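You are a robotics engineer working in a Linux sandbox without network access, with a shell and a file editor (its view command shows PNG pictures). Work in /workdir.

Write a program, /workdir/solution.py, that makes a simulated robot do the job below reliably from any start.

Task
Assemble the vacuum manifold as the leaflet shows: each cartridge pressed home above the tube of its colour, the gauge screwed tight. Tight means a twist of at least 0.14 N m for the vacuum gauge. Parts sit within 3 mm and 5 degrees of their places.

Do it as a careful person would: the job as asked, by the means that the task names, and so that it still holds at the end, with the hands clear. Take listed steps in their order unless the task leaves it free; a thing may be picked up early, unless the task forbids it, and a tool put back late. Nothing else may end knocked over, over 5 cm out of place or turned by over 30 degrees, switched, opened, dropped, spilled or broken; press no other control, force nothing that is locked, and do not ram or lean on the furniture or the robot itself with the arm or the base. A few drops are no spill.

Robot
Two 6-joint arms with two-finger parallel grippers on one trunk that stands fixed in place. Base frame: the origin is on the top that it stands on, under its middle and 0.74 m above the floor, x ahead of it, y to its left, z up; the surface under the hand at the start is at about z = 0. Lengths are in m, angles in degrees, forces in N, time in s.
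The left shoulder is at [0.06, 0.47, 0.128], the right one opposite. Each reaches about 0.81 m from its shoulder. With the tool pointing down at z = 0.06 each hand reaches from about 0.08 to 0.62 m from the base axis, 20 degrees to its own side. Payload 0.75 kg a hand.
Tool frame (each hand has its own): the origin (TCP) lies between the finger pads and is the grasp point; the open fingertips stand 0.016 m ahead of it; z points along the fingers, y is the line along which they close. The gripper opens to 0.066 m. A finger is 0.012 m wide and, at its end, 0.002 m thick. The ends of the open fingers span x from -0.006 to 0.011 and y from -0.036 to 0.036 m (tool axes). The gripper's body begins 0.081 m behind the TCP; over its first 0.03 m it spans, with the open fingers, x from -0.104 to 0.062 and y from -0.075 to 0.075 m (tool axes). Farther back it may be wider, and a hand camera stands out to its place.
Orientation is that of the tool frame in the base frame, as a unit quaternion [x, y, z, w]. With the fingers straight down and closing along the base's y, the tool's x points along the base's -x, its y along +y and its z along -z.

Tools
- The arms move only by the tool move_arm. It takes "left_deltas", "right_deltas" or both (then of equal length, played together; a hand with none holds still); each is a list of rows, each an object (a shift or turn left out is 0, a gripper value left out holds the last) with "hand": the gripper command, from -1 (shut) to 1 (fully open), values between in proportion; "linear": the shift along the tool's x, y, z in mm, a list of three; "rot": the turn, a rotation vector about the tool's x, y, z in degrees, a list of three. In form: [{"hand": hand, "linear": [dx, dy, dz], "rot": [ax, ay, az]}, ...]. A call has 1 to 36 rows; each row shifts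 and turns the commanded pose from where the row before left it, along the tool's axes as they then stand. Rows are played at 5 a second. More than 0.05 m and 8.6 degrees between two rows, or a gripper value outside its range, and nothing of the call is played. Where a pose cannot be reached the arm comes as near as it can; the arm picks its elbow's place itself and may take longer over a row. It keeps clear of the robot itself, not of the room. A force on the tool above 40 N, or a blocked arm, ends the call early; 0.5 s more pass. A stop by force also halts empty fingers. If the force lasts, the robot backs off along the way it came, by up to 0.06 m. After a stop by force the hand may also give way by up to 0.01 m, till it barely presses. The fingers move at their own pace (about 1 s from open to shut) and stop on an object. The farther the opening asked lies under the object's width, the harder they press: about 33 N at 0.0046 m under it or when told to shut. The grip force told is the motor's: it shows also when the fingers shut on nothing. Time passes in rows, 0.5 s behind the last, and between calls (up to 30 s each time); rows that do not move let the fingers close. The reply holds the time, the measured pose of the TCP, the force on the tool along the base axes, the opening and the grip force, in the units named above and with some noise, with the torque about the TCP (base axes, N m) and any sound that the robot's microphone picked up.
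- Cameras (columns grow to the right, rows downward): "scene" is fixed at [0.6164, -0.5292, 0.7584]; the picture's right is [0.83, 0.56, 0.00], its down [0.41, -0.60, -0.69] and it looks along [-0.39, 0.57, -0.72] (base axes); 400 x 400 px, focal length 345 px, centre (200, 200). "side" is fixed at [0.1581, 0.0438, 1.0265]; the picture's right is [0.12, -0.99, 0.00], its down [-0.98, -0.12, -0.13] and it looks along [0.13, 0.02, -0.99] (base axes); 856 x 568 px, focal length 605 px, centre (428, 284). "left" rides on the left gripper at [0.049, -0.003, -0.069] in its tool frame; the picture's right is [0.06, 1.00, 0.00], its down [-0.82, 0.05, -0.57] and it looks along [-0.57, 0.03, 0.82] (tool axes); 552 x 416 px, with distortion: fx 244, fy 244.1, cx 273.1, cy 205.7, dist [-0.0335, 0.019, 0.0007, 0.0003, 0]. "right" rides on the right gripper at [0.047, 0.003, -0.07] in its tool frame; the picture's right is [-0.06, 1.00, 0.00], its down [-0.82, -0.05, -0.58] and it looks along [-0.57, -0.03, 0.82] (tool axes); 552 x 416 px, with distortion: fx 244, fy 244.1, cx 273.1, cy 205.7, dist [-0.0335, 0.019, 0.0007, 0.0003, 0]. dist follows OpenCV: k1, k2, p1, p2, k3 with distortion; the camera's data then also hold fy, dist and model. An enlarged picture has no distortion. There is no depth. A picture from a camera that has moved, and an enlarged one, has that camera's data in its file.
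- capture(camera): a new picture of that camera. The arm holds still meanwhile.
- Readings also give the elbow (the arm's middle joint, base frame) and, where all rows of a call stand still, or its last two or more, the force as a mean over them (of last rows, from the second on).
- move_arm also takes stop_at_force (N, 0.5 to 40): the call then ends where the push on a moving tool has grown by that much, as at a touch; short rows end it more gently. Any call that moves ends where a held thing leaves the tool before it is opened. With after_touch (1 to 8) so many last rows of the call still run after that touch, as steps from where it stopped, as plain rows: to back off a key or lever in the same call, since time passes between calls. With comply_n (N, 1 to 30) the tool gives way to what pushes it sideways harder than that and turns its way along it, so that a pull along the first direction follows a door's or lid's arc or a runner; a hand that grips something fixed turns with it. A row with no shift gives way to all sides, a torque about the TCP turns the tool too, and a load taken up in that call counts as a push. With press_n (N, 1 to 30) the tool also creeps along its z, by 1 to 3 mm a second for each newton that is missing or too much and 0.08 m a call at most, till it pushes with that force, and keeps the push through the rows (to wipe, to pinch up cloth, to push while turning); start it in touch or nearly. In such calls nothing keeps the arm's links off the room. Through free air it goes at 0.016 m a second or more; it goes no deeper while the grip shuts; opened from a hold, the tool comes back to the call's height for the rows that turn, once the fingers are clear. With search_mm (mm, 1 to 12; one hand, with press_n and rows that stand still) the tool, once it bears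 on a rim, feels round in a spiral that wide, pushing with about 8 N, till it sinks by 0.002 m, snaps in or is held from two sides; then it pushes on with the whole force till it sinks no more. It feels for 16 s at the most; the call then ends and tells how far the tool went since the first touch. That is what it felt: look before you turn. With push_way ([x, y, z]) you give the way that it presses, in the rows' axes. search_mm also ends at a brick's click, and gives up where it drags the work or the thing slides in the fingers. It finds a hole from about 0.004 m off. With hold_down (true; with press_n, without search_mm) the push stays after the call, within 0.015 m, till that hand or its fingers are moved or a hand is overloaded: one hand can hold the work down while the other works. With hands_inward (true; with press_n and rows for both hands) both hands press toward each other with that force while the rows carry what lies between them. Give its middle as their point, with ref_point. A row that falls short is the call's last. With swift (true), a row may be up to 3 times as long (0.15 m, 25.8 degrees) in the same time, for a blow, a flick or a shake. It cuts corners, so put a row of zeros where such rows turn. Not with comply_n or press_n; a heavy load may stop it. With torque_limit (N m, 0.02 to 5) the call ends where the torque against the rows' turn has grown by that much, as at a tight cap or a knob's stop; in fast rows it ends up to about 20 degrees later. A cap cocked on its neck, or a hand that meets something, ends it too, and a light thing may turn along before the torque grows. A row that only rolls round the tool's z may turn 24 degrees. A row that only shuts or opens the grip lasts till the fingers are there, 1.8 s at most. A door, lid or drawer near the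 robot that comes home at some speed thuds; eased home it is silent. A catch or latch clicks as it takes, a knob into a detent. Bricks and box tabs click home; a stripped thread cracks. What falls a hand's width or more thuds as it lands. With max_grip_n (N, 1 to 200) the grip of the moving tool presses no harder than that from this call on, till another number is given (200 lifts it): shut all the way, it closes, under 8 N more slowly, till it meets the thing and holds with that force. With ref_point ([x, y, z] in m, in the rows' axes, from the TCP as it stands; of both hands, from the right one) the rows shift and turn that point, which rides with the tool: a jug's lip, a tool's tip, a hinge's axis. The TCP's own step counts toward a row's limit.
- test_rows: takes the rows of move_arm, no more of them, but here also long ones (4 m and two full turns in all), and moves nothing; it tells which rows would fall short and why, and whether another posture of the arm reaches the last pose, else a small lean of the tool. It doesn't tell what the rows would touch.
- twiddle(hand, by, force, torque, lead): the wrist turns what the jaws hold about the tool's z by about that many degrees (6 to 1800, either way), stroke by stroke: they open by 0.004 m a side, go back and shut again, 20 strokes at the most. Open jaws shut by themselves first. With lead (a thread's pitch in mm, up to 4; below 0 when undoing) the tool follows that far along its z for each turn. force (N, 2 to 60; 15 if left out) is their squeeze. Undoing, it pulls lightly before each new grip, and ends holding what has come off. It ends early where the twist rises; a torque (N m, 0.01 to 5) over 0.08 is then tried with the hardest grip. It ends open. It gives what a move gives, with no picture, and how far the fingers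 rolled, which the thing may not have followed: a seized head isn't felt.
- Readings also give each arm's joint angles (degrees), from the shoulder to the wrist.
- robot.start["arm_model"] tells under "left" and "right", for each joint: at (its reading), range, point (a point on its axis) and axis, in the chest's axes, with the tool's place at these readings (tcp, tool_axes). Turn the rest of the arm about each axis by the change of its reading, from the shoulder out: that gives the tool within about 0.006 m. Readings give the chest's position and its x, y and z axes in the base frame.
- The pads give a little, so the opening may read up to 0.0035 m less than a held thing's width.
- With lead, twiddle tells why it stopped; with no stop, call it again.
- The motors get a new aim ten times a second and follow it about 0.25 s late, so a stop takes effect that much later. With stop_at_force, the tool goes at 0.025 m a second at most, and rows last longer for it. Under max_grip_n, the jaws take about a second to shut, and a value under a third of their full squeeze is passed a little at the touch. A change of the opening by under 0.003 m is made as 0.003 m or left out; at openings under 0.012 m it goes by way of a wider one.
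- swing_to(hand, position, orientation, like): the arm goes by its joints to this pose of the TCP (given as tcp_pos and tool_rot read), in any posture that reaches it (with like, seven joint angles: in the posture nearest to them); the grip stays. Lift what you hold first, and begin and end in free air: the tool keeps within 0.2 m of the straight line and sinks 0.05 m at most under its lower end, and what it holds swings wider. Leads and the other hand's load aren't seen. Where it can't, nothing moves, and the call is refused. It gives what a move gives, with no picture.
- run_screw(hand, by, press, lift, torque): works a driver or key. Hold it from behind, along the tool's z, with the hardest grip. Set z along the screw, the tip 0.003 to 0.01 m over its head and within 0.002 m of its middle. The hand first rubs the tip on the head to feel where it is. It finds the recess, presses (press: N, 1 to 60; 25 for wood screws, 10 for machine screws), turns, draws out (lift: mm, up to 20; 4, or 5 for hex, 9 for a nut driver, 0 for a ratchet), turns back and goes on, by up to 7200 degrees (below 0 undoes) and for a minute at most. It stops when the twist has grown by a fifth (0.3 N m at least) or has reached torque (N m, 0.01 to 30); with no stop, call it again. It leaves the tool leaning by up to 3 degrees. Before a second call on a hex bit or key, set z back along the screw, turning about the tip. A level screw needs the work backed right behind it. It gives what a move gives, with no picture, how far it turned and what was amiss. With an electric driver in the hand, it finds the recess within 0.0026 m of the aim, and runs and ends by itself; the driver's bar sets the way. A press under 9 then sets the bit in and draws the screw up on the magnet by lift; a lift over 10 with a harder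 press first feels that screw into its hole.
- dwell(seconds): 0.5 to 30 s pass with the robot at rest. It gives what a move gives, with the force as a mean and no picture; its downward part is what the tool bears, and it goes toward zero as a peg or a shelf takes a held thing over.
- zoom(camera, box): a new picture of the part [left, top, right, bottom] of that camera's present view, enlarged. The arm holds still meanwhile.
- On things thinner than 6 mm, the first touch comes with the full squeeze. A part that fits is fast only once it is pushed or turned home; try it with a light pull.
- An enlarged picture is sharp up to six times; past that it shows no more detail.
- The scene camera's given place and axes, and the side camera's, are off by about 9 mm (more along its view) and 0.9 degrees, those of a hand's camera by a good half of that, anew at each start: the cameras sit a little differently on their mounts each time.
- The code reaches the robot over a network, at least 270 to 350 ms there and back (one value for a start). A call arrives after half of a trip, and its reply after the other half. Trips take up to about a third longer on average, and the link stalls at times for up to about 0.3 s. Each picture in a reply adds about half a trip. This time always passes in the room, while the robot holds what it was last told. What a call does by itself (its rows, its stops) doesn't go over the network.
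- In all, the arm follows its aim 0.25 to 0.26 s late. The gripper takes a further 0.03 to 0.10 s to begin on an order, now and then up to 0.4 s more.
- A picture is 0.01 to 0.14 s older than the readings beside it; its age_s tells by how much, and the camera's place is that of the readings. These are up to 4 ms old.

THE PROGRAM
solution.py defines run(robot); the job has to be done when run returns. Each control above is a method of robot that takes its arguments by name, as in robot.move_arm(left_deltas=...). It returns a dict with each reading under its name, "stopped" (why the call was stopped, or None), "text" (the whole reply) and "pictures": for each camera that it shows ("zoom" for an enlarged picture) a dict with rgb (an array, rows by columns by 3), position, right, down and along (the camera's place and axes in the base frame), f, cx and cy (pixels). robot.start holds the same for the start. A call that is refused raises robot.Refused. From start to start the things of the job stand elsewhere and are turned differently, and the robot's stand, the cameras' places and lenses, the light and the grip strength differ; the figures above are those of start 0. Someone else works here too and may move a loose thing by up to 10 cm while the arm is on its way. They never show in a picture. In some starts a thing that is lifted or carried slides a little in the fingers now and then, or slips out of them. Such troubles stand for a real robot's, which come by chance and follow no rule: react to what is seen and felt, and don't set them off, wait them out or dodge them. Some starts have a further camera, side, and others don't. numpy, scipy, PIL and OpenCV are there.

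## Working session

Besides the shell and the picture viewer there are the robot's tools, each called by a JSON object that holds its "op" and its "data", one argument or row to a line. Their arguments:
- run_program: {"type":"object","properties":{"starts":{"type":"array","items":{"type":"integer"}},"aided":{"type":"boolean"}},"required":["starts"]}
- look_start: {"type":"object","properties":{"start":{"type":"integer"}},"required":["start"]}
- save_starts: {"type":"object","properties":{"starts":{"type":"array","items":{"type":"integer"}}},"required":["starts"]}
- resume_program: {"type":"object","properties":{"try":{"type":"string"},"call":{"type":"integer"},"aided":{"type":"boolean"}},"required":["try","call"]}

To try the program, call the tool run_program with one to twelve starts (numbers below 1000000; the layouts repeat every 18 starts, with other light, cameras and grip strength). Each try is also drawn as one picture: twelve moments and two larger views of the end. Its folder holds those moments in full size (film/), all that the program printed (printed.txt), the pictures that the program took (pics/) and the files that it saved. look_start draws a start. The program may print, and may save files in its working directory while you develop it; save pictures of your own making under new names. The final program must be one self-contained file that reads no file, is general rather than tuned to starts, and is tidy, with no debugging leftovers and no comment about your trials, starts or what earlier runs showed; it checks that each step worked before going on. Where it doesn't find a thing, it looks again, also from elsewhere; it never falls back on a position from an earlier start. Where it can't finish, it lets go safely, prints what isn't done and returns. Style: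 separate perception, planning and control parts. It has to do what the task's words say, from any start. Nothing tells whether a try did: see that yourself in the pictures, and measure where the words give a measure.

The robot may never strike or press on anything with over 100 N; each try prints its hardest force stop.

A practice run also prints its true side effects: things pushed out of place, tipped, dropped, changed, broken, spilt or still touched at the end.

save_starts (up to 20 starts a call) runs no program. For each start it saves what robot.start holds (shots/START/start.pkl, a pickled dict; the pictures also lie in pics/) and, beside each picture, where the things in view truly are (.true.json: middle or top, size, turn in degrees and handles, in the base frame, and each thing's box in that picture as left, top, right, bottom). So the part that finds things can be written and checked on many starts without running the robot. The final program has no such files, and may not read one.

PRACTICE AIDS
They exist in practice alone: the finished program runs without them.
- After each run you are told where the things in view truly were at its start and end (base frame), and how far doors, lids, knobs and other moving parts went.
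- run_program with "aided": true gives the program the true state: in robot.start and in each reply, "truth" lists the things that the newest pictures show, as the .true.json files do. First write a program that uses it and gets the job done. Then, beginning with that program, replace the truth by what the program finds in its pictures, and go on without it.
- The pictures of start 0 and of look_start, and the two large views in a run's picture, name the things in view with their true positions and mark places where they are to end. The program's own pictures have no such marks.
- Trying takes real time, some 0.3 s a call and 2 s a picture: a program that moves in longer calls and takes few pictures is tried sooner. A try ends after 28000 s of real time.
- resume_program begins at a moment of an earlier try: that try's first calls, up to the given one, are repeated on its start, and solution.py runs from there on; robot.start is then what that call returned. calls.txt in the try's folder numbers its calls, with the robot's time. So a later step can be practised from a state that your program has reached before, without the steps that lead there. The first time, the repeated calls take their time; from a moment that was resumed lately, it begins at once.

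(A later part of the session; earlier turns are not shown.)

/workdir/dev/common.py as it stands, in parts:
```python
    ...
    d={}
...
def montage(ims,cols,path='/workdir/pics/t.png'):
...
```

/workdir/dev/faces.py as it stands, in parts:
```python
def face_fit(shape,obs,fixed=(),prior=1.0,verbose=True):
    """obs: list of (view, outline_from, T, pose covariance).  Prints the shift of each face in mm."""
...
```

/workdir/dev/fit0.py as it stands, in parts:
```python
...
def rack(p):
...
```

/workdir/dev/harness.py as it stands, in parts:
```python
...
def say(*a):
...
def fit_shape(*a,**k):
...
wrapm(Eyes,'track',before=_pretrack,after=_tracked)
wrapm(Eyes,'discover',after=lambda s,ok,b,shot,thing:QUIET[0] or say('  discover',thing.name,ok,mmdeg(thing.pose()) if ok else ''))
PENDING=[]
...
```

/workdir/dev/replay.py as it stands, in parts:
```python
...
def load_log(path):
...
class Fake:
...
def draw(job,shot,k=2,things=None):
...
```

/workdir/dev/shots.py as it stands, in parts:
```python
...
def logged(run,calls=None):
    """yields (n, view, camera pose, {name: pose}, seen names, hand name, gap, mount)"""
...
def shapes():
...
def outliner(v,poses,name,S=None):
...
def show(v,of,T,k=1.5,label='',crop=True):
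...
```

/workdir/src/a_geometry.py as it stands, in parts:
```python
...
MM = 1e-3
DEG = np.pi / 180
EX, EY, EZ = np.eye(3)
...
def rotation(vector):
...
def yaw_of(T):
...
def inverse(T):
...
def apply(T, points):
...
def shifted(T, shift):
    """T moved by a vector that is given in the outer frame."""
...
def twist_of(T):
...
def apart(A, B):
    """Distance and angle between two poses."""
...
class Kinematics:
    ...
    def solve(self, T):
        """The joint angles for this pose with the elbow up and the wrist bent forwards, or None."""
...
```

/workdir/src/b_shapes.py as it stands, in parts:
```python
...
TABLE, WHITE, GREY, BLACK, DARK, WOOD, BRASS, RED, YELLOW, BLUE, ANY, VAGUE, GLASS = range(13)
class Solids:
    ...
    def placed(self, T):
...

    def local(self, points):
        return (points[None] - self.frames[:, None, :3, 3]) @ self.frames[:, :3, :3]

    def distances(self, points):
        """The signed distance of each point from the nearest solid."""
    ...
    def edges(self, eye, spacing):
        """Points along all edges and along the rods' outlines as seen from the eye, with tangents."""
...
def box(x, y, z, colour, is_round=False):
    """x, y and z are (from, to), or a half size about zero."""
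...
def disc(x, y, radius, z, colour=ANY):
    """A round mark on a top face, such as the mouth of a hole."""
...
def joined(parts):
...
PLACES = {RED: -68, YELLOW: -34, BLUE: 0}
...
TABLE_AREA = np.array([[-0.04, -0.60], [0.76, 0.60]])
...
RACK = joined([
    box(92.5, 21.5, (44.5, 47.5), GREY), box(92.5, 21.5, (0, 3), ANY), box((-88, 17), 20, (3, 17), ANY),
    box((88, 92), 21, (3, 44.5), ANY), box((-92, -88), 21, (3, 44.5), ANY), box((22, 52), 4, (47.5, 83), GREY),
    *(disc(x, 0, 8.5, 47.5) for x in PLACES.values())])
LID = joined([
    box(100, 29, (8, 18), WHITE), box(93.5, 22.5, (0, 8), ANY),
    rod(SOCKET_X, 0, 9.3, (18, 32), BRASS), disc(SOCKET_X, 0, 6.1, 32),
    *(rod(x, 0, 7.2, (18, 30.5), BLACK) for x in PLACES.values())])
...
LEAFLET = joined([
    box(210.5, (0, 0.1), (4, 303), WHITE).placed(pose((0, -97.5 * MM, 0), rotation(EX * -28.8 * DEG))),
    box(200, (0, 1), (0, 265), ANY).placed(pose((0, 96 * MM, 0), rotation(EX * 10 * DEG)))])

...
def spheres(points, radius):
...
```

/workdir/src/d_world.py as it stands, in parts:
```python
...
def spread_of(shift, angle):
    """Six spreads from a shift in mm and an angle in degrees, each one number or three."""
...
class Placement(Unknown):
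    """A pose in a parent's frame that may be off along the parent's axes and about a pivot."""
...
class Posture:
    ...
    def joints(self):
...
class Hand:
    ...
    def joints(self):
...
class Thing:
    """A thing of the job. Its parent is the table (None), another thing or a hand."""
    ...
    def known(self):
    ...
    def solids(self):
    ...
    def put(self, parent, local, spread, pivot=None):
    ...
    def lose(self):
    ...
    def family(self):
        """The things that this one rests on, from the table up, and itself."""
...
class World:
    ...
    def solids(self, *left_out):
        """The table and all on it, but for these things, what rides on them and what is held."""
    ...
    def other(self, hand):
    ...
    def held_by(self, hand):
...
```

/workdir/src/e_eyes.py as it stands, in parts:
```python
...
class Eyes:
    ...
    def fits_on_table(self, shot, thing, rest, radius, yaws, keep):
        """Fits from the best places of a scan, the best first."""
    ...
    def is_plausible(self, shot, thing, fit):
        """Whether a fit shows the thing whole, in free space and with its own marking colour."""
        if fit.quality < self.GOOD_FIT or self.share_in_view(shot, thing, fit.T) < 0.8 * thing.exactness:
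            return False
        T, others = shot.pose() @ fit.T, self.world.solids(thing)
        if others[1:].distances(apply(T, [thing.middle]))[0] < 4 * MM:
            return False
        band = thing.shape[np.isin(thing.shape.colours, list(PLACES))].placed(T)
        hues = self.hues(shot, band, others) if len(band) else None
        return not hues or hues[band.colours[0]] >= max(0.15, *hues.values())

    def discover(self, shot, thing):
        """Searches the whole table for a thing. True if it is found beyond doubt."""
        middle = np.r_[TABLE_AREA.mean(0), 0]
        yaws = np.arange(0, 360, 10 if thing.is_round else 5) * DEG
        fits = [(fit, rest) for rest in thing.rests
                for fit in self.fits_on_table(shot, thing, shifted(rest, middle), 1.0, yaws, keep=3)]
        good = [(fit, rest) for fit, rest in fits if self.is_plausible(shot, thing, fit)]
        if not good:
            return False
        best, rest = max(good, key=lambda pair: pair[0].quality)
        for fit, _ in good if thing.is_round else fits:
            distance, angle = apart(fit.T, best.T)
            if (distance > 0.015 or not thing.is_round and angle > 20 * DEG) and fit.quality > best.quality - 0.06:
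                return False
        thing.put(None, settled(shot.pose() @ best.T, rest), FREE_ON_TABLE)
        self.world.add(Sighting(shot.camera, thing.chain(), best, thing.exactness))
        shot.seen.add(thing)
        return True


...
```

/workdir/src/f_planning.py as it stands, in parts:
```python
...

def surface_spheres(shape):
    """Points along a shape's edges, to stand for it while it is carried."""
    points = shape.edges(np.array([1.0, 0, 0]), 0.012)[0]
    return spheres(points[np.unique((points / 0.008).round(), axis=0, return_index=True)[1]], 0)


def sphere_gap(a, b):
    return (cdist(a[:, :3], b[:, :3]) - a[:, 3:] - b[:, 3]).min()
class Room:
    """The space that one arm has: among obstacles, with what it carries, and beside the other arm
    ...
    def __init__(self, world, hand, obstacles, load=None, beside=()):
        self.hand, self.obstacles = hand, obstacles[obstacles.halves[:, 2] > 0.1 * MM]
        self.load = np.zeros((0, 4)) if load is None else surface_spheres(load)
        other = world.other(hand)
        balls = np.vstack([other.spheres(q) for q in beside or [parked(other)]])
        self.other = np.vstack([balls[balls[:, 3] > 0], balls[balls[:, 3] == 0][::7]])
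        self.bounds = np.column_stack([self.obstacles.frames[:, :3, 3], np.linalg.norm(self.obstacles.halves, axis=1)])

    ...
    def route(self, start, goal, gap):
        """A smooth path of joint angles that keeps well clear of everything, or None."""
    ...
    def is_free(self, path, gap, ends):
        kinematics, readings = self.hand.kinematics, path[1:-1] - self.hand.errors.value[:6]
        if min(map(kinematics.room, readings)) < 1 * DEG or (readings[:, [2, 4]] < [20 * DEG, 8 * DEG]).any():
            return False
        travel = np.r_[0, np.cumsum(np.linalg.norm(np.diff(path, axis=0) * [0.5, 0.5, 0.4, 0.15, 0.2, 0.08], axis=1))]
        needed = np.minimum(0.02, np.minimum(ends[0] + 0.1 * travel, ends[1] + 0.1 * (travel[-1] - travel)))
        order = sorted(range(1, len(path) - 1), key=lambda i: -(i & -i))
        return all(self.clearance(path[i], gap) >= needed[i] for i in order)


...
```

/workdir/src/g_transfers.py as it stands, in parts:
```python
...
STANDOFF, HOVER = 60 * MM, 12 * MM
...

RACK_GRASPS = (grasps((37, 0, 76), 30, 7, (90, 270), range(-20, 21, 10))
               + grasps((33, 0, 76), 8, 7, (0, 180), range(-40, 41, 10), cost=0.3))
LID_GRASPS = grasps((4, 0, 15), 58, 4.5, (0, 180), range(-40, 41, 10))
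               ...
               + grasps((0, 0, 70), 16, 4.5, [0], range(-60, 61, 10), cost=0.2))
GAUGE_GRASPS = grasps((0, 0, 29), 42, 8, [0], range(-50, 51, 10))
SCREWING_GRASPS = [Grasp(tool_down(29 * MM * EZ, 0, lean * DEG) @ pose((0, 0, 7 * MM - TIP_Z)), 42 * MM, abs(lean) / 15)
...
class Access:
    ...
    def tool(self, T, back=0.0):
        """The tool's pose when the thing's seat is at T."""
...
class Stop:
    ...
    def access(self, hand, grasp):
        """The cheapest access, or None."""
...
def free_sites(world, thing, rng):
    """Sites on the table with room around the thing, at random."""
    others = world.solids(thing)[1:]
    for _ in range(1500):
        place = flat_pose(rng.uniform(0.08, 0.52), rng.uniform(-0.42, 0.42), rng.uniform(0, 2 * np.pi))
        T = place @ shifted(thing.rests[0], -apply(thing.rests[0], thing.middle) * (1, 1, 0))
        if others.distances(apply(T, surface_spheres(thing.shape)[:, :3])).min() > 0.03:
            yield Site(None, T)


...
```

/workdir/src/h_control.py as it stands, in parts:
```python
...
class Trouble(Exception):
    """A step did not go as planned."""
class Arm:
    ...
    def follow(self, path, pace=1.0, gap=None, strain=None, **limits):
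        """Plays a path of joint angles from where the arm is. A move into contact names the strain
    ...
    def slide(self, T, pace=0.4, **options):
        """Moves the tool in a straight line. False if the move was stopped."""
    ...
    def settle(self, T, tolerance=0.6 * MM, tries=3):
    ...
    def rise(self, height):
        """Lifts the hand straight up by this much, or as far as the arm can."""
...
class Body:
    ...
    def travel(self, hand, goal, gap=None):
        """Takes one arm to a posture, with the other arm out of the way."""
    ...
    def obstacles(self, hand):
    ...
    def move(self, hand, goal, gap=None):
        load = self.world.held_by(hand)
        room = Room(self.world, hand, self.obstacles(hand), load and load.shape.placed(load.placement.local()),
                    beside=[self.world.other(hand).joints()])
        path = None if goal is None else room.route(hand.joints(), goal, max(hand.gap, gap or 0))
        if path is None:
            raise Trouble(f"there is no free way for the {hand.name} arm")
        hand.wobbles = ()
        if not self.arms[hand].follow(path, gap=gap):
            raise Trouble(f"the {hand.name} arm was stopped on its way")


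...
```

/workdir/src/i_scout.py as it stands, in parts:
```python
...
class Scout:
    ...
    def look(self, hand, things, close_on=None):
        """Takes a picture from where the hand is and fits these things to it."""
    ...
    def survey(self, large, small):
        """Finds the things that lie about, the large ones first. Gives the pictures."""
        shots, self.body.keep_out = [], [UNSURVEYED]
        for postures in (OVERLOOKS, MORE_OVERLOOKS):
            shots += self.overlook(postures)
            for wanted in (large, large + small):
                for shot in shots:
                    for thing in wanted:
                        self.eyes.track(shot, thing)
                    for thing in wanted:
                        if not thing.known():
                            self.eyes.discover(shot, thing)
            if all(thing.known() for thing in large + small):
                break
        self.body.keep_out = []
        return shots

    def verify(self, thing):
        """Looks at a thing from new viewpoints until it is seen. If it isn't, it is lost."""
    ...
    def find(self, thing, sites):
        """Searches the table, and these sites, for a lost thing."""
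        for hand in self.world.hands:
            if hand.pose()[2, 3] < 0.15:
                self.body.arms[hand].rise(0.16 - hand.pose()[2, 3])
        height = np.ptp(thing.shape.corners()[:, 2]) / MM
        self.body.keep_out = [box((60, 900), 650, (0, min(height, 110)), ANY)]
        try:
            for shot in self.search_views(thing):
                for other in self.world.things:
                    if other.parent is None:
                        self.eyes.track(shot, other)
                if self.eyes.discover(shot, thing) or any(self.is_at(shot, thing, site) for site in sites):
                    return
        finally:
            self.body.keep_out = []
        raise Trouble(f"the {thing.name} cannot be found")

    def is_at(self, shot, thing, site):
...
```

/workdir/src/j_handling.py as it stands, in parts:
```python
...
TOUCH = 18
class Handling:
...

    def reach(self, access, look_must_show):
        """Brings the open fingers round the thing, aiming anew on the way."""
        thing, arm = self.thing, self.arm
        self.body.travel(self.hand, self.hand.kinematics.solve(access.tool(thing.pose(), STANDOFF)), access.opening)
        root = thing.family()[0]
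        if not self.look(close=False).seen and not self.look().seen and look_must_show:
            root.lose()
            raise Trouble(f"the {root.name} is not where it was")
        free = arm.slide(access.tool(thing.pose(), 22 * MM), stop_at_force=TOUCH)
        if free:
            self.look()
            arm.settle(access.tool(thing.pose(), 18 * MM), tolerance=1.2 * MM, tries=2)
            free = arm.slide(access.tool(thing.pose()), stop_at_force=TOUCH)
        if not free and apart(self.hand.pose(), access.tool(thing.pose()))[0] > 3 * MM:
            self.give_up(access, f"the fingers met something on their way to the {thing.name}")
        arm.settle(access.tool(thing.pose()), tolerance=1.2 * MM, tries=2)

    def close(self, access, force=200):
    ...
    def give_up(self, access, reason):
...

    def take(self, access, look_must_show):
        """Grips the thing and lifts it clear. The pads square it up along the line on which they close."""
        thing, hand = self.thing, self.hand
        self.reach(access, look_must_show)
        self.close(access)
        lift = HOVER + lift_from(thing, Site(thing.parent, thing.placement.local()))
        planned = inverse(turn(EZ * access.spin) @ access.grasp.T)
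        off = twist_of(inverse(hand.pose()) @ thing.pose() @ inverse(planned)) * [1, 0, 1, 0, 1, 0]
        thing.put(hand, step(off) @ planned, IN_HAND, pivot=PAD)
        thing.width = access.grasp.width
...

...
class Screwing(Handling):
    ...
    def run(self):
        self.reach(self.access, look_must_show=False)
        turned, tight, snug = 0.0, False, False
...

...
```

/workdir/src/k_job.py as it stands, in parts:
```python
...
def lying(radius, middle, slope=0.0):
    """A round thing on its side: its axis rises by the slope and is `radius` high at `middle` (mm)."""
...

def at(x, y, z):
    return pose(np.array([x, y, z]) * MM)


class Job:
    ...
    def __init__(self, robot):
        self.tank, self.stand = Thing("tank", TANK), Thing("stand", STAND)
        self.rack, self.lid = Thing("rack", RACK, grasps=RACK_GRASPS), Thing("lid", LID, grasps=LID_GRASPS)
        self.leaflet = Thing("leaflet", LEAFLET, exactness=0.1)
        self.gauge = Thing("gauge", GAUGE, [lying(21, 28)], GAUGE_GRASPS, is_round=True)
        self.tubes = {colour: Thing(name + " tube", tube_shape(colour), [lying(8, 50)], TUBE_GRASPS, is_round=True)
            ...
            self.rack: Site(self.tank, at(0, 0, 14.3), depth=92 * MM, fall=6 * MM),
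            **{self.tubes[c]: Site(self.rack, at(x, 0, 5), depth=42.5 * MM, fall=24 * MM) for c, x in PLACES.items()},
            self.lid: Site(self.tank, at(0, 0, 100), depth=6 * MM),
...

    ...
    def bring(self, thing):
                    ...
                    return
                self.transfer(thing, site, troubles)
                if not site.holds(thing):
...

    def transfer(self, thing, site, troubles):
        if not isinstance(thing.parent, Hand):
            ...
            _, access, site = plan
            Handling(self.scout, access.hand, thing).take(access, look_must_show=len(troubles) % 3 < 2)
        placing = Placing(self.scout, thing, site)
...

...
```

```bash
cd /workdir; cat dev/faces.py dev/replay.py; cat runs/020_start4/notes.txt | head -60; python3 - <<'E'
import json,glob
t=json.load(open(sorted(glob.glob('/workdir/shots/4/pics/*scene*.true.json'))[0]))
for x in (t if isinstance(t,list) else t['things']): print(x)
E
```

```text
def face_fit(shape,obs,fixed=(),prior=1.0,verbose=True):
    """obs: list of (view, outline_from, T, pose covariance).  Prints the shift of each face in mm."""
    keys={};rows=[]
    for n,(v,of,T,cov) in enumerate(obs):
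        o=of(T); o=o[v.shows(v.project(apply(T,o.points)))]
        if len(o)<10: continue
        px,ac,mv=in_picture(v,o,T); z=apply(T,o.points)[:,2]; grain=max(1,0.3*MM*v.focal/np.median(z))
        off,sure=find_edges(v,o,px,ac,2.5*grain+ 0.5*MM*v.focal/np.median(z))
        L=shape.local(o.points)
        for j in range(len(o)):
            ent={}
            for i in range(len(shape)):
                if shape.colours[i]==GLASS and not shape.rounds[i]: continue
                l=L[i,j];h=shape.halves[i];R=shape.frames[i,:3,:3];e=3e-5
                if shape.rounds[i]:
                    r=np.hypot(*l[:2])
                    if abs(r-h[0])<e and abs(l[2])<h[2]+e:
                        ent[i,'r']=R@np.r_[l[:2]/r,0]
                        if abs(abs(l[2])-h[2])<e: ent['z',round((shape.frames[i,:3,3]@R[:,2]+l[2])/MM,1),round(R[2,2])]=R[:,2]
                elif (np.abs(l)<h+e).all() and (np.abs(np.abs(l)-h)<e).sum()>=2:
                    for k in range(3):
                        if abs(abs(l[k])-h[k])<e: ent['xyz'[k],round((shape.frames[i,:3,3]@R[:,k]+l[k])/MM,1),1]=R[:,k]
            rows.append((n,mv[j],{keys.setdefault(k,len(keys)):mv[j,:3]@d for k,d in ent.items()},off[j],sure[j],grain,min(1,60/len(o))))
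    N=6*len(obs);A=np.zeros((len(rows),N+len(keys)))
    for r,(n,m,ent,*_) in enumerate(rows):
        A[r,6*n:6*n+6]=m
        for k,x in ent.items(): A[r,N+k]=x
    b,s,g,w0=np.array([r[3:] for r in rows]).T
    P=np.zeros((A.shape[1],)*2)
    for n,ob in enumerate(obs): P[6*n:6*n+6,6*n:6*n+6]=np.linalg.inv(ob[3])
    for k,i in keys.items(): P[N+i,N+i]=1/((0.03 if k[:2] in fixed else prior)*MM)**2
    x=np.zeros(A.shape[1])
    for it in range(8):
        w=w0*s/(1+((b-A@x)/g/(1.5 if it<4 else 0.7))**2)/(0.5*g)**2
        H=(A.T*w)@A+P; x=np.linalg.solve(H,(A.T*w)@b)
    sd=np.sqrt(np.diag(np.linalg.inv(H)))
    for k,i in sorted(keys.items(),key=lambda t:str(t[0])):
        used=np.abs(A[:,N+i])>1e-6
        name=('solid %d r=%.2f'%(k[0],shape.halves[k[0],0]/MM)) if k[1]=='r' else '%s=%.1f%s'%(k[0],k[1],'' if k[2] else '(lying)')
        print('  %-22s %+.2f +-%.2f  n=%d sure=%.2f'%(name,x[N+i]/MM,sd[N+i]/MM,used.sum(),s[used].mean()))
    print('  rms px',np.sqrt(np.average(((b-A@x)/g)**2,weights=w)))
exec(open('/workdir/dev/common.py').read())
def load_log(path):
    d=pickle.load(open(path+'/log.pkl','rb'))
    for name,kw,r in d['log']:
        for p in r['pictures'].values():
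            if p['rgb'].ndim<3: p['rgb']=cv2.imdecode(p['rgb'],cv2.IMREAD_UNCHANGED)
    return d
def pics_of(d):
    return [(i,name,kw,r,list(r['pictures'].values())[0]) for i,(name,kw,r) in enumerate(d['log']) if r['pictures']]
class Fake:
    def __init__(self,d): self.start=d['start']; self.next=None
    def capture(self,**k): return self.next
    zoom=capture
def true_poses(tr):
    """model poses from a truth list"""
    out={}
    for t in tr:
        n,c,y=t['name'],np.array(t['centre']),t['yaw']*DEG
        if n=='manifold tank': out['tank']=flat_pose(*c[:2],y)@pose((-11*MM,0,0))
        elif n=='collection rack': out['rack']=flat_pose(*c[:2],y,t['foot_top_z'][0])
        elif n=='manifold lid': out['lid']=flat_pose(*c[:2],y,t['foot_top_z'][0])
        elif n=='cartridge stand': out['stand']=flat_pose(*c[:2],y)
        elif n=='leaflet': out['leaflet']=flat_pose(*c[:2],y)
        elif n=='vacuum gauge': out['gauge']=flat_pose(*c[:2],y,t['foot_top_z'][0])
        elif 'collection tube' in n: out[n.replace('collection ','')]=flat_pose(*c[:2],y,t['foot_top_z'][0])
        elif n.endswith('cartridge'): out[n]=pose(c)
    return out
def all_truth(d):
    tr={}
    for r in [d['start']]+[r for _,_,r in d['log']]:
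        for t in r.get('truth') or []: tr.setdefault(t['name'],t)
    return list(tr.values())
def draw(job,shot,k=2,things=None):
    im=cv2.resize(shot.view.rgb,None,fx=k,fy=k,interpolation=cv2.INTER_CUBIC)
    for th in things or job.world.things:
        if th.known():
            T,_=job.world.expect(shot.camera,th.chain())
            o=job.eyes.outliner(shot.view,th,th.pose())(T)
            if len(o):
                P=apply(T,o.points); px=shot.view.project(P)[P[:,2]>0]
                dots(im,px[shot.view.shows(px)],(0,255,255) if th in shot.seen else (255,0,255),k)
    return im
def report(job,tp,shots=()):
    for th in job.world.things:
        if th.name in tp:
            if not th.known(): print('  ',th.name,'UNKNOWN'); continue
            T=th.pose(); G=tp[th.name]
            if 'cartridge' in th.name: print('  %-17s'%th.name,(apply(T,(0,0,.0355))-G[:3,3])/MM,end='')
            else: print('  %-17s'%th.name,(T[:3,3]-G[:3,3])/MM,'%.1f'%(wrap(yaw_of(T)-yaw_of(G))/DEG),end='')
            print(' n=%d'%sum(th in s.seen for s in shots))
 23 STATE survey
 23 TAKE left rack t=61 lean 0 open 52 cost 0.0
 27   l see rack q0.78 n254 moved [-0.  -0.7 -2.1] [ 0.1 -0.1 -0.1]
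 28   slide 43: off [-1.   0.2 -0.5] 0.5° F [0.6 0.6 4. ]
 29   l MISS rack q0.05 n237
 30   slide 4: off [0.1 0.4 0.1] 0.3° F [0.  0.3 3.8]
 31   slide 18: off [-0.8  0.4 -0. ] 0.3° F [-0.5 -0.1  4.6]
 32   grip 0 -> 0.0 25.1
 33   grip 52 -> 51.7 0.1
 34   slide 60: off [ 0.7 -0.6 -1.6] 0.3° F [ 1.6  0.7 -4.6]
 34 VERIFY rack t=99
 36   l MISS rack q0.04 n244
 38   l MISS rack q0.02 n239
 40   l MISS rack q0.02 n235
 40 TROUBLE the fingers did not close on the rack
 40 FIND rack t=110
 41   slide 59: off [ 0.  -0.8 -0.1] 0.5° F [ 0.7 -1.8 -5.2]
 43   discover rack True [268.3 312.5  -0.2] [ 0.   0.  32.9]
 43 TAKE left rack t=116 lean 0 open 52 cost 0.0
 45   l see rack q0.78 n258 moved [-0.  -0.1 -1.7] [ 0.2  0.1 -0.2]
 46   slide 40: off [0.3 0.  1.6] 0.5° F [1.1 0.2 4. ]
 47   l see rack q0.68 n236 moved [-0.1 -0.1 -0.2] [ 0.2  0.1 -0. ]
 48   slide 6: off [-0.5 -0.3 -1.1] 0.1° F [0.2 1.9 4.1]
 49   slide 1: off [-0.7  0.6 -0.2] 0.4° F [ 1.  -0.8 -3.2]
 50   slide 18: off [-0.5  0.1  0.3] 0.3° F [1.2 0.2 3.1]
 51   grip 0 -> 29.3 33.0
 52   slide 32: off [-0.1 -0.2 -2.2] 0.3° F [ 2.  -1.3 -6.8]
 53   l see rack q0.65 n140 moved [-0.5  0.1  0.3] [ 0.2  0.9 -0.2]
 53 PUT rack on tank t=134 h 0 open 44 cost 0.0
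 54    STOPPED: stopped in row 7 (left hand): the held thing left the tool; the commanded pose is now the measured one
 54 TROUBLE the rack slipped out of the fingers
 54 FIND rack t=138
 56   l see lid q0.93 n42 moved [-0.5 -2.1  1. ] [-0.3  0.   0.1]
 56   l see stand q0.93 n101 moved [-0.4 -0.3  0.8] [-0.1 -0.1 -0.1]
 56   l see tank q0.77 n97 moved [ 0.  -0.4 -0.1] [ 0.   0.1 -0. ]
 56   l see yellow cartridge q0.51 n66 moved [-0.3 -1.  -1.5] [-0.1  0.2 -0. ]
 56   l see leaflet q0.80 n46 moved [0.1 0.1 0.5] [ 0.  -0.1 -0. ]
 56   discover rack False 
 56   l MISS rack q0.20 n128
 58   l see lid q0.82 n40 moved [-0.1 -0.4  0. ] [-0.   0.1  0. ]
 58   l see stand q0.91 n84 moved [-1.  -0.3  2.5] [-0.3 -0.  -0.1]
 58   l see tank q0.74 n98 moved [-0.3 -0.3  0.1] [0.1 0.  0. ]
 58   l MISS red cartridge q0.48 n59
 58   l see yellow cartridge q0.58 n66 moved [-1.2  0.4  0.3] [ 0.  -0.1  0.6]
 58   l see blue cartridge q0.72 n52 moved [ 0.1 -0.1 -0.3] [ 0.   0.1 -0.2]
 58   l see leaflet q0.73 n26 moved [ 0.3 -0.  -0. ] [ 0.  0. -0.]
 58   discover rack False 
 58   l MISS rack q0.23 n86
 61   r see tank q0.66 n92 moved [0.1 0.9 1.1] [ 0.2 -0.1 -0.1]
 61   r MISS yellow cartridge q0.44 n73
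 61   r see leaflet q0.86 n98 moved [0.1 0.  0.2] [ 0. -0.  0.]
 61   discover rack False 
 61   r MISS rack q0.45 n44
 64   l see stand q0.94 n49 moved [ 0.8  0.6 -0.5] [ 0.  -0.1 -0. ]
 64   l see tank q0.77 n97 moved [0.3 0.6 0.1] [-0.  -0.1 -0.1]
 64   l see yellow cartridge q0.62 n72 moved [-0.5 -0.6 -0.6] [-0.   0.   0.2]
 64   l see blue cartridge q0.80 n47 moved [0.1 0.2 0.1] [-0. -0.  0.]
 64   l see leaflet q0.75 n174 moved [0.1 0.2 0.4] [0. 0. 0.]
 64   discover rack True [507.6  60.9   0. ] [-0.   0.  94.6]
 64 TAKE left rack t=167 lean 10 open 52 cost 0.1
{'name': 'manifold tank', 'centre': [0.22, -0.005, 0.053], 'size': [0.238, 0.084, 0.106], 'yaw': -5.0, 'tilt': 0, 'foot_top_z': [0.0, 0.106], 'box': [165, 183, 229, 246]}
{'name': 'collection rack', 'centre': [0.268, 0.396, 0.042], 'size': [0.185, 0.043, 0.083], 'yaw': 36.0, 'tilt': 0, 'foot_top_z': [0.0, 0.083], 'box': [66, 278, 128, 302]}
{'name': 'manifold lid', 'centre': [0.112, 0.268, 0.016], 'size': [0.2, 0.058, 0.032], 'yaw': 93.0, 'tilt': 0, 'foot_top_z': [0.0, 0.032], 'box': [145, 262, 195, 320]}
{'name': 'red collection tube', 'centre': [0.265, -0.225, 0.042], 'size': [0.016, 0.016, 0.075], 'yaw': -90.0, 'tilt': 0, 'foot_top_z': [0.004, 0.079], 'box': [217, 161, 222, 174]}
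{'name': 'yellow collection tube', 'centre': [0.265, -0.275, 0.042], 'size': [0.016, 0.016, 0.075], 'yaw': -90.0, 'tilt': 0, 'foot_top_z': [0.004, 0.079], 'box': [224, 153, 229, 166]}
{'name': 'blue collection tube', 'centre': [0.265, -0.175, 0.042], 'size': [0.016, 0.016, 0.075], 'yaw': -90.0, 'tilt': 0, 'foot_top_z': [0.004, 0.079], 'box': [209, 169, 214, 182]}
{'name': 'vacuum gauge', 'centre': [0.295, -0.33, 0.04], 'size': [0.042, 0.042, 0.038], 'yaw': -90.0, 'tilt': 0, 'foot_top_z': [0.021, 0.059], 'box': [222, 144, 234, 155]}
{'name': 'red cartridge', 'centre': [0.102, -0.263, 0.009], 'size': [0.021, 0.021, 0.071], 'yaw': 122.0, 'tilt': 87, 'foot_top_z': [-0.003, 0.021], 'box': [260, 180, 266, 198]}
{'name': 'yellow cartridge', 'centre': [0.36, 0.116, 0.009], 'size': [0.021, 0.021, 0.071], 'yaw': -30.0, 'tilt': 88, 'foot_top_z': [-0.006, 0.024]}
{'name': 'blue cartridge', 'centre': [0.442, -0.121, 0.009], 'size': [0.021, 0.021, 0.071], 'yaw': -65.0, 'tilt': 87, 'foot_top_z': [-0.003, 0.021], 'box': [159, 167, 166, 182]}
{'name': 'cartridge stand', 'centre': [0.295, -0.255, 0.016], 'size': [0.22, 0.11, 0.032], 'yaw': -90.0, 'tilt': 0, 'foot_top_z': [0.0, 0.032], 'box': [186, 143, 246, 194]}
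{'name': 'leaflet', 'centre': [0.615, -0.055, 0.133], 'size': [0.42, 0.193, 0.265], 'yaw': -85.0, 'tilt': 0, 'foot_top_z': [0.0, 0.265], 'box': [51, 73, 153, 212]}
```

```bash
cd /workdir; export OMP_NUM_THREADS=1 OPENBLAS_NUM_THREADS=1; cat > dev/v8.py <<'E'
exec(open('/workdir/dev/shots.py').read())
rng=np.random.default_rng(0)
R2=joined([box(92.5,21.5,(41.5,45.5),GREY),box(92.5,21.5,(0,5),GREY),box((-85,18),16.5,(5,13),GREY),box((87,92.5),21.5,(5,41.5),GREY),box((-92.5,-87),21.5,(5,41.5),GREY),box((22,52),4,(45.5,83),GREY),*(disc(x,0,8.5,45.5) for x in PLACES.values())])
obs=[];ims=[]
for run,calls in (('020',(27,45,47,53)),('015',range(20,45))):
  for n,v,cam,poses,seen,*_ in logged(run,calls):
    if 'rack' not in seen: continue
    S=shapes(); S['rack']=R2
    of=outliner(v,poses,'rack',S); g=inverse(cam)@poses['rack']
    f=fit_shape(v,of,g,np.diag(spread_of(2,1)**2),rng,.6)
    if f: obs.append((v,of,f.T,np.diag(spread_of(2,1)**2))); ims.append(show(v,of,f.T,1.2,'%d q%.2f'%(n,f.quality))); print(run,n,f.quality,twist_of(inverse(g)@f.T)*[1e3,1e3,1e3,57,57,57])
face_fit(R2,obs,[('z',83.0),('x',92.5),('x',-92.5)],prior=2)
montage(ims[:6],3)
E
python3 dev/v8.py; cat dev/common.py
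```

```text
020 27 0.6644788851583214 [-0.42 -0.03  1.04  0.27  0.29 -0.03]
020 45 0.6581183939089015 [-0.37 -0.14  1.14  0.07  0.35 -0.04]
020 47 0.5844774457466044 [ 0.01 -0.57  1.56 -0.49  0.6  -0.11]
020 53 0.5542875714610582 [ 0.   -1.31  3.15 -1.48  0.38  0.06]
015 27 0.6740824265608969 [-0.53  0.1   0.87  0.42  0.26 -0.04]
015 29 0.5967888331750038 [-0.19 -0.55  1.32 -0.57  0.69 -0.11]
015 35 0.5508009240468306 [ 0.01 -0.53  1.81 -0.6   0.25 -0.  ]
015 37 0.5657442296540511 [ 0.07 -1.49  2.04 -1.69  0.28 -0.03]
015 41 0.5577955787595001 [ 0.02 -1.28  1.98 -1.52  0.1   0.05]
  x=-85.0                -0.06 +-1.71  n=5 sure=0.24
  x=-87.0                -1.95 +-0.69  n=18 sure=0.61
  x=-92.5                +0.01 +-0.03  n=64 sure=0.86
  x=18.0                 +0.26 +-1.24  n=2 sure=0.09
  x=22.0                 +0.80 +-0.09  n=73 sure=0.99
  x=52.0                 -0.41 +-0.12  n=73 sure=0.64
  x=87.0                 +0.58 +-0.37  n=15 sure=0.61
  x=92.5                 +0.00 +-0.03  n=111 sure=0.83
  y=-21.5                +0.28 +-0.08  n=197 sure=0.90
  y=-4.0                 +0.22 +-0.25  n=52 sure=0.13
  y=16.5                 -0.94 +-0.11  n=204 sure=0.25
  y=21.5                 -0.09 +-0.05  n=1277 sure=0.56
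  y=4.0                  -0.34 +-0.12  n=302 sure=0.65
  z=0.0                  +1.69 +-1.21  n=217 sure=0.32
  z=41.5                 +2.44 +-0.63  n=196 sure=0.48
  z=45.5                 +0.60 +-0.33  n=1199 sure=0.91
  z=5.0                  -0.90 +-0.94  n=706 sure=0.36
  z=83.0                 -0.00 +-0.03  n=124 sure=0.33
  solid 6 r=8.50         +0.17 +-0.04  n=131 sure=0.98
  solid 7 r=8.50         +0.26 +-0.04  n=135 sure=1.00
  solid 8 r=8.50         +0.27 +-0.05  n=129 sure=0.99
  rms px 0.36130962553345475
import sys, pickle, json, glob, time, os
for _f in sorted(glob.glob('/workdir/src/*.py')): exec(compile(open(_f).read(),_f,'exec'))
np.set_printoptions(precision=2,suppress=True,linewidth=190)
def load_start(s): return pickle.load(open(f'/workdir/shots/{s}/start.pkl','rb'))
def truth(s):
    d={}
    for f in glob.glob(f'/workdir/shots/{s}/pics/*.true.json'):
        for t in json.load(open(f))['things']: d[t['name']]=t
    return d
def montage(ims,cols,path='/workdir/pics/t.png'):
    h=max(i.shape[0] for i in ims);w=max(i.shape[1] for i in ims);rows=-(-len(ims)//cols)
    m=np.zeros((h*rows,w*cols,3),np.uint8)
    for k,i in enumerate(ims): m[k//cols*h:k//cols*h+i.shape[0],k%cols*w:k%cols*w+i.shape[1]]=i
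    cv2.imwrite(path,m[:,:,::-1])
def cam_pose(p):
    u,_,vt=np.linalg.svd(np.column_stack([p['right'],p['down'],p['along']])); return pose(p['position'],u@vt)
def dots(im,px,col,k=1,r=0.8):
    for p in px:
        if np.abs(p).max()<5000: cv2.circle(im,tuple((((p+.5)*k-.5)*16).astype(int).tolist()),int(16*r),col,-1,cv2.LINE_AA,4)
```

View /workdir/pics/t.png

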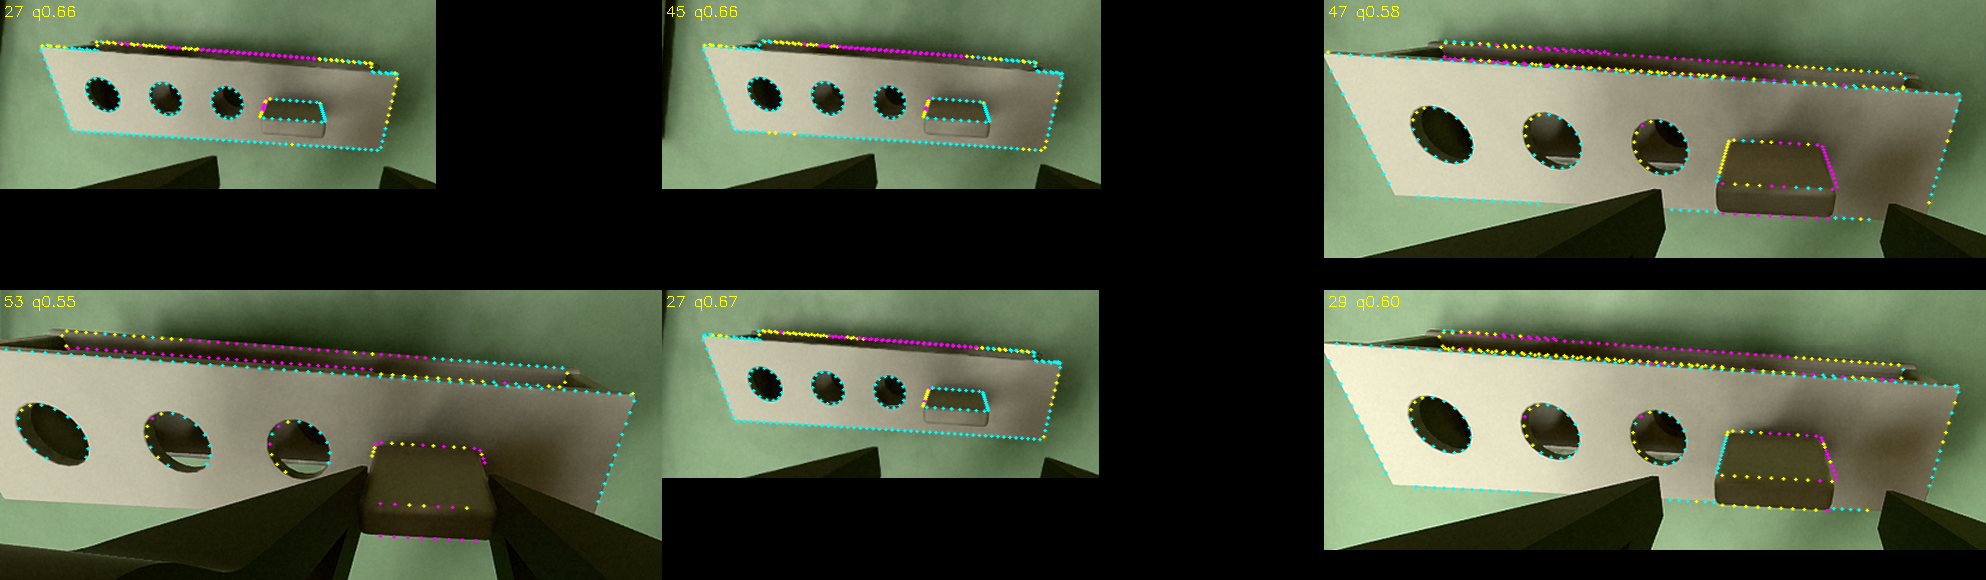

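```bash
cd /workdir; cp -r src src_bak_021; python3 - <<'E'
import re
def sub(f,a,b):
    s=open('src/'+f).read(); assert s.count(a)==1,(f,a,s.count(a)); open('src/'+f,'w').write(s.replace(a,b))
sub('b_shapes.py','''    box(92.5, 21.5, (44.5, 47.5), GREY), box(92.5, 21.5, (0, 3), ANY), box((-88, 17), 20, (3, 17), ANY),
    box((88, 92), 21, (3, 44.5), ANY), box((-92, -88), 21, (3, 44.5), ANY), box((22, 52), 4, (47.5, 83), GREY),
    *(disc(x, 0, 8.5, 47.5) for x in PLACES.values())])''','''    box(92.5, 21.5, (42, 46), GREY), box(92.5, 21.5, (0, 5), GREY), box(87, 21.45, (5, 5.05), ANY),
    box((-85, 18), 16.5, (5, 13), ANY), box((87, 92.5), 21.5, (5, 42), GREY), box((-92.5, -87), 21.5, (5, 42), GREY),
    box((22.3, 51.7), 4, (46, 83), GREY), *(disc(x, 0, 8.7, 46) for x in PLACES.values())])''')
sub('b_shapes.py','''    box(210.5, (0, 0.1), (4, 303), WHITE).placed(pose((0, -97.5 * MM, 0), rotation(EX * -28.8 * DEG))),
''','''    (box(210.5, (0, 0.1), (4, 303), WHITE) + box(210, (0.1, 40), (25, 240), GLASS)).placed(
        pose((0, -97.5 * MM, 0), rotation(EX * -28.8 * DEG))),
    box(210, (-92, 90), (0, 8), GLASS),
''')
sub('e_eyes.py','''        if others[1:].distances(apply(T, [thing.middle]))[0] < 4 * MM:
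            return False
''','''        distances = others[1:].distances(apply(T, np.vstack([thing.middle, thing.shape.surface()])))
        if distances[0] < 4 * MM or distances.min() < -3.5 * MM:
            return False
''')
sub('b_shapes.py','''    def local(self, points):''','''    def surface(self):
        """Points along the edges, to stand for the solids where room is checked."""
        points = self.edges(EX, 0.012)[0]
        return points[np.unique((points / 0.008).round(), axis=0, return_index=True)[1]]

    def local(self, points):''')
sub('f_planning.py','''def surface_spheres(shape):
    """Points along a shape's edges, to stand for it while it is carried."""
    points = shape.edges(np.array([1.0, 0, 0]), 0.012)[0]
    return spheres(points[np.unique((points / 0.008).round(), axis=0, return_index=True)[1]], 0)


''','')
sub('f_planning.py','else surface_spheres(load)','else spheres(load.surface(), 0)')
sub('g_transfers.py','''    others = world.solids(thing)[1:]
    for _ in range(1500):''','''    others, surface = world.solids(thing)[1:], thing.shape.surface()
    for _ in range(1500):''')
sub('g_transfers.py','apply(T, surface_spheres(thing.shape)[:, :3])','apply(T, surface)')
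sub('g_transfers.py','(90, 270), range(-20, 21, 10))','(90, 270), range(-60, 61, 10))')
sub('g_transfers.py','8, [0], range(-50, 51, 10))','8, [0], range(-70, 71, 10))')
sub('f_planning.py','''        kinematics, readings = self.hand.kinematics, path[1:-1] - self.hand.errors.value[:6]
        if min(map(kinematics.room, readings)) < 1 * DEG or (readings[:, [2, 4]] < [20 * DEG, 8 * DEG]).any():
            return False
''','''        readings = path - self.hand.errors.value[:6]
        slack = np.column_stack([list(map(self.hand.kinematics.room, readings)), readings[:, [2, 4]]])
        if (slack < np.minimum(np.array([1, 20, 8]) * DEG, slack[[0, -1]].min(0) - 0.1 * DEG)).any():
            return False
''')
sub('e_eyes.py','''    def discover(self, shot, thing):''','''    def discover(self, shot, thing, rests):''')
sub('e_eyes.py','for rest in thing.rests\n','for rest in rests\n')
sub('i_scout.py','self.eyes.discover(shot, thing)\n            if all','self.eyes.discover(shot, thing, thing.rests[:1])\n            if all')
sub('i_scout.py','''                if self.eyes.discover(shot, thing) or any(self.is_at(shot, thing, site) for site in sites):
                    return
''','''                if self.eyes.discover(shot, thing, thing.rests) or any(self.is_at(shot, thing, s) for s in sites):
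                    self.verify(thing)
                    if thing.known():
                        return
''')
sub('h_control.py','''        load = self.world.held_by(hand)
        room = Room(self.world, hand, self.obstacles(hand), load and load.shape.placed(load.placement.local()),
                    beside=[self.world.other(hand).joints()])
        path = None if goal is None else room.route(hand.joints(), goal, max(hand.gap, gap or 0))
        if path is None:
            raise Trouble(f"there is no free way for the {hand.name} arm")
        hand.wobbles = ()
        if not self.arms[hand].follow(path, gap=gap):
''','''        if goal is None:
            raise Trouble(f"the {hand.name} arm does not reach")
        load, widest = self.world.held_by(hand), max(hand.gap, gap or 0)
        room = Room(self.world, hand, self.obstacles(hand), load and load.shape.placed(load.placement.local()),
                    beside=[self.world.other(hand).joints()])
        path = room.route(hand.joints(), goal, widest)
        if path is None:
            self.arms[hand].rise(0.06)
            path = room.route(hand.joints(), goal, widest)
        if path is None:
            raise Trouble(f"there is no free way for the {hand.name} arm")
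        hand.wobbles = ()
        if not self.arms[hand].follow(path, pace=0.7 if load else 1.0, gap=gap):
''')
sub('j_handling.py','''    def reach(self, access, look_must_show):
        """Brings the open fingers round the thing, aiming anew on the way."""
        thing, arm = self.thing, self.arm
        self.body.travel(self.hand, self.hand.kinematics.solve(access.tool(thing.pose(), STANDOFF)), access.opening)
        root = thing.family()[0]
        if not self.look(close=False).seen and not self.look().seen and look_must_show:
            root.lose()
            raise Trouble(f"the {root.name} is not where it was")
        free = arm.slide(access.tool(thing.pose(), 22 * MM), stop_at_force=TOUCH)
        if free:
            self.look()
            arm.settle(access.tool(thing.pose(), 18 * MM), tolerance=1.2 * MM, tries=2)
            free = arm.slide(access.tool(thing.pose()), stop_at_force=TOUCH)
        if not free and apart(self.hand.pose(), access.tool(thing.pose()))[0] > 3 * MM:
            self.give_up(access, f"the fingers met something on their way to the {thing.name}")
        arm.settle(access.tool(thing.pose()), tolerance=1.2 * MM, tries=2)
''','''    def approach(self, access, must_see):
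        """Brings the open fingers to just before the thing. False if it does not show on the way."""
        thing, arm = self.thing, self.arm
        self.body.travel(self.hand, self.hand.kinematics.solve(access.tool(thing.pose(), STANDOFF)), access.opening)
        if must_see > bool(self.look(close=False).seen or self.look().seen):
            return False
        if not arm.slide(access.tool(thing.pose(), 22 * MM), stop_at_force=TOUCH):
            self.give_up(access, f"the fingers met something on their way to the {thing.name}")
        if must_see > bool(self.look().seen):
            arm.slide(access.tool(thing.pose(), STANDOFF))
            return False
        return True

    def reach(self, access):
        """Brings the open fingers round the thing. If it does not show, it is first looked at from elsewhere."""
        thing, arm, before = self.thing, self.arm, self.thing.pose()
        if not self.approach(access, must_see=True):
            self.scout.verify(thing.family()[0])
            if not thing.known() or apart(before, thing.pose())[0] > 8 * MM:
                raise Trouble(f"the {thing.name} is not where it was")
            self.approach(access, must_see=False)
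        arm.settle(access.tool(thing.pose(), 18 * MM), tolerance=1.2 * MM, tries=2)
        free = arm.slide(access.tool(thing.pose()), stop_at_force=TOUCH)
        if not free and apart(self.hand.pose(), access.tool(thing.pose()))[0] > 3 * MM:
            self.give_up(access, f"the fingers met something on their way to the {thing.name}")
        arm.settle(access.tool(thing.pose()), tolerance=1.2 * MM, tries=2)
''')
sub('j_handling.py','def take(self, access, look_must_show):','def take(self, access):')
sub('j_handling.py','self.reach(access, look_must_show)','self.reach(access)')
sub('j_handling.py','self.reach(self.access, look_must_show=False)','self.reach(self.access)')
sub('k_job.py','self.transfer(thing, site, troubles)','self.transfer(thing, site)')
sub('k_job.py','def transfer(self, thing, site, troubles):','def transfer(self, thing, site):')
sub('k_job.py','.take(access, look_must_show=len(troubles) % 3 < 2)','.take(access)')
sub('k_job.py','''        self.rack, self.lid = Thing("rack", RACK, grasps=RACK_GRASPS), Thing("lid", LID, grasps=LID_GRASPS)
''','''        self.rack = Thing("rack", RACK, [np.eye(4), on_side(21.5, 90), on_side(21.5, -90)], RACK_GRASPS)
        self.lid = Thing("lid", LID, grasps=LID_GRASPS)
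''')
sub('k_job.py','[lying(21, 28)], GAUGE_GRASPS, is_round=True)','[lying(3.8, 0, 40), lying(21, 28), lying(0, 38, -90)], GAUGE_GRASPS,\n                           is_round=True)')
sub('k_job.py','''def at(x, y, z):''','''def on_side(height, roll):
    return pose((0, 0, height * MM), rotation(EX * roll * DEG))


def at(x, y, z):''')
sub('k_job.py','depth=42.5 * MM','depth=41 * MM')
s=open('dev/harness.py').read()
s=s.replace("after=lambda s,ok,b,shot,thing:QUIET[0] or say('  discover'","after=lambda s,ok,b,shot,thing,rests:QUIET[0] or say('  discover'")
open('dev/harness.py','w').write(s)
E
cat dev/u14.py; export OMP_NUM_THREADS=1 OPENBLAS_NUM_THREADS=1
cat > dev/v9.py <<'E'
exec(open('/workdir/dev/shots.py').read())
d=load_log(glob.glob('/workdir/runs/020*')[0])
class Shot2:
    def __init__(s,v,cam): s.view=v; s.camera=(Placement(cam,spread_of(1,.3)),); s.seen=set()
    def pose(s): return follow(s.camera)[0]
ims=[]
for n,v,cam,poses,*_ in logged('020',(56,58,61,64)):
    job=Job(Fake(d))
    for th in job.world.things:
        if th.name in poses and th is not job.rack: th.put(None,poses[th.name],spread_of(1,.3))
    sh=Shot2(v,cam); t=time.time(); ok=job.scout.eyes.discover(sh,job.rack,job.rack.rests)
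    print(n,ok,time.time()-t,ok and (apply(job.rack.pose(),job.rack.middle),job.rack.pose()[:3,:3].round(2).tolist()))
    for rest in job.rack.rests:
        fits=job.scout.eyes.fits_on_table(sh,job.rack,shifted(rest,np.r_[TABLE_AREA.mean(0),0]),1,np.arange(0,360,5)*DEG,3)
        print('   ',[(round(f.quality,2),(apply(cam@f.T,job.rack.middle)[:2]/MM).round().tolist(),round(yaw_of(cam@f.T)/DEG)) for f in fits])
    ims.append(draw(job,sh,1.5))
montage(ims,2)
E
python3 dev/v9.py
```

```text
exec(open('/workdir/dev/replay.py').read())
_fot=Eyes.fits_on_table
def fot(self,shot,thing,rest,radius,*a,**k):
    f=_fot(self,shot,thing,rest,radius,*a,**k); self.last=[(round(x.quality,2),int(yaw_of(shot.pose()@x.T)/DEG)) for x in f]; return f
Eyes.fits_on_table=fot
for path in sys.argv[1:] or sorted(glob.glob('runs/008_*')+glob.glob('runs/011_*')):
    s=int(path.split('start')[1]); t0=time.process_time()
    d=load_log(path); P=pics_of(d); fake=Fake(d); job=Job(fake); tp=true_poses(all_truth(d)); shots=[]; tp={**true_poses(truth(s).values()),**tp}
    for i,name,kw,r,p in P[:10]:
        last=[d['start']]+[x for _,_,x in d['log'][:i+1] if 'left_tcp_pos' in x]
        for h in job.hands: h.posture=Posture(h,h.kinematics.solve(tool_pose(last[-1],h.name)))
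        fake.next=r; hand=job.hands[kw['camera']=='right']; hand.wobbles=(); shots.append(job.eyes.shoot(hand))
    loose=[job.lid,job.stand,job.rack,job.tank,job.leaflet,*job.cartridges.values()]; how={}
    for wanted in (loose[:4],loose):
        for k,shot in enumerate(shots):
            for th in wanted: job.eyes.track(shot,th)
            for th in wanted:
                if not th.known() and job.eyes.discover(shot,th): how[th]=(k,[(float(a),b) for a,b in job.eyes.last])
    print(s,'%.0fs'%(time.process_time()-t0))
    for th in loose:
        if not th.known(): print('   ',th.name,'UNKNOWN'); continue
        n=sum(th in x.seen for x in shots); T=th.pose()
        if th.name not in tp: continue
        G=tp[th.name]; e=((apply(T,th.middle) if th.is_round else T[:3,3])-G[:3,3])/MM; a=0 if th.is_round else wrap(yaw_of(T)-yaw_of(G))/DEG
        if np.abs(e).max()>3 or abs(a)>1 or n<3 or th is job.tank: print('   ',th.name,e,'%.1f'%a,'n',n,how[th])
    if len(sys.argv)==2: montage([draw(job,x,1) for x in shots],3)
56 False 1.4678735733032227 False
    [(np.float64(0.46), [345.0, 179.0], -166), (np.float64(0.43), [345.0, 180.0], 14), (np.float64(0.19), [268.0, 160.0], -166)]
    [(np.float64(0.67), [350.0, 163.0], 14), (np.float64(0.62), [341.0, 199.0], -166), (np.float64(0.27), [424.0, 91.0], -85)]
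    [(np.float64(0.67), [341.0, 199.0], 14), (np.float64(0.3), [366.0, 167.0], -166), (np.float64(0.2), [540.0, 184.0], 4)]Traceback (most recent call last):
  File "/workdir/dev/v9.py", line 16, in <module>
    ims.append(draw(job,sh,1.5))
               ~~~~^^^^^^^^^^^^
  File "<string>", line 38, in draw
AttributeError: 'Job' object has no attribute 'eyes'
```

```bash
cd /workdir; export OMP_NUM_THREADS=1 OPENBLAS_NUM_THREADS=1; sed -i 's/job\.eyes/job.scout.eyes/g' dev/replay.py; sed -i 's/(round(f.quality,2)/(round(float(f.quality),2)/' dev/v9.py; python3 dev/v9.py
```

```text
56 False 1.5285954475402832 False
    [(0.46, [345.0, 179.0], -166), (0.43, [345.0, 180.0], 14), (0.19, [268.0, 160.0], -166)]
    [(0.67, [350.0, 163.0], 14), (0.62, [341.0, 199.0], -166), (0.27, [424.0, 91.0], -85)]
    [(0.67, [341.0, 199.0], 14), (0.3, [366.0, 167.0], -166), (0.2, [540.0, 184.0], 4)]
58 False 1.6781771183013916 False
    [(0.31, [352.0, 183.0], 14), (0.3, [351.0, 183.0], -166), (0.19, [276.0, 163.0], -166)]
    [(0.59, [349.0, 163.0], 14), (0.31, [375.0, 207.0], -166), (0.29, [308.0, 232.0], -166)]
    [(0.68, [340.0, 198.0], 14), (0.52, [349.0, 162.0], -166), (0.32, [401.0, 214.0], 14)]
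61 True 1.582348108291626 (array([0.34, 0.2 , 0.02]), [[0.97, 0.0, -0.25], [0.25, -0.0, 0.97], [0.0, -1.0, -0.0]])
    [(0.47, [345.0, 178.0], 14), (0.45, [344.0, 178.0], -166), (0.31, [277.0, 160.0], -166)]
    [(0.63, [338.0, 202.0], -166), (0.29, [443.0, -2.0], -85), (0.21, [372.0, 128.0], 14)]
    [(0.72, [338.0, 202.0], 14), (0.27, [441.0, 25.0], 94), (0.2, [336.0, 119.0], -166)]
64 False 1.4561142921447754 False
    [(0.56, [508.0, 61.0], 94), (0.54, [508.0, 61.0], -85), (0.33, [566.0, 137.0], -175)]
    [(0.73, [348.0, 162.0], 14), (0.25, [562.0, 195.0], -175), (0.16, [372.0, 248.0], -166)]
    [(0.32, [396.0, 213.0], 14), (0.27, [455.0, 8.0], 95), (0.25, [558.0, 195.0], 5)]
```

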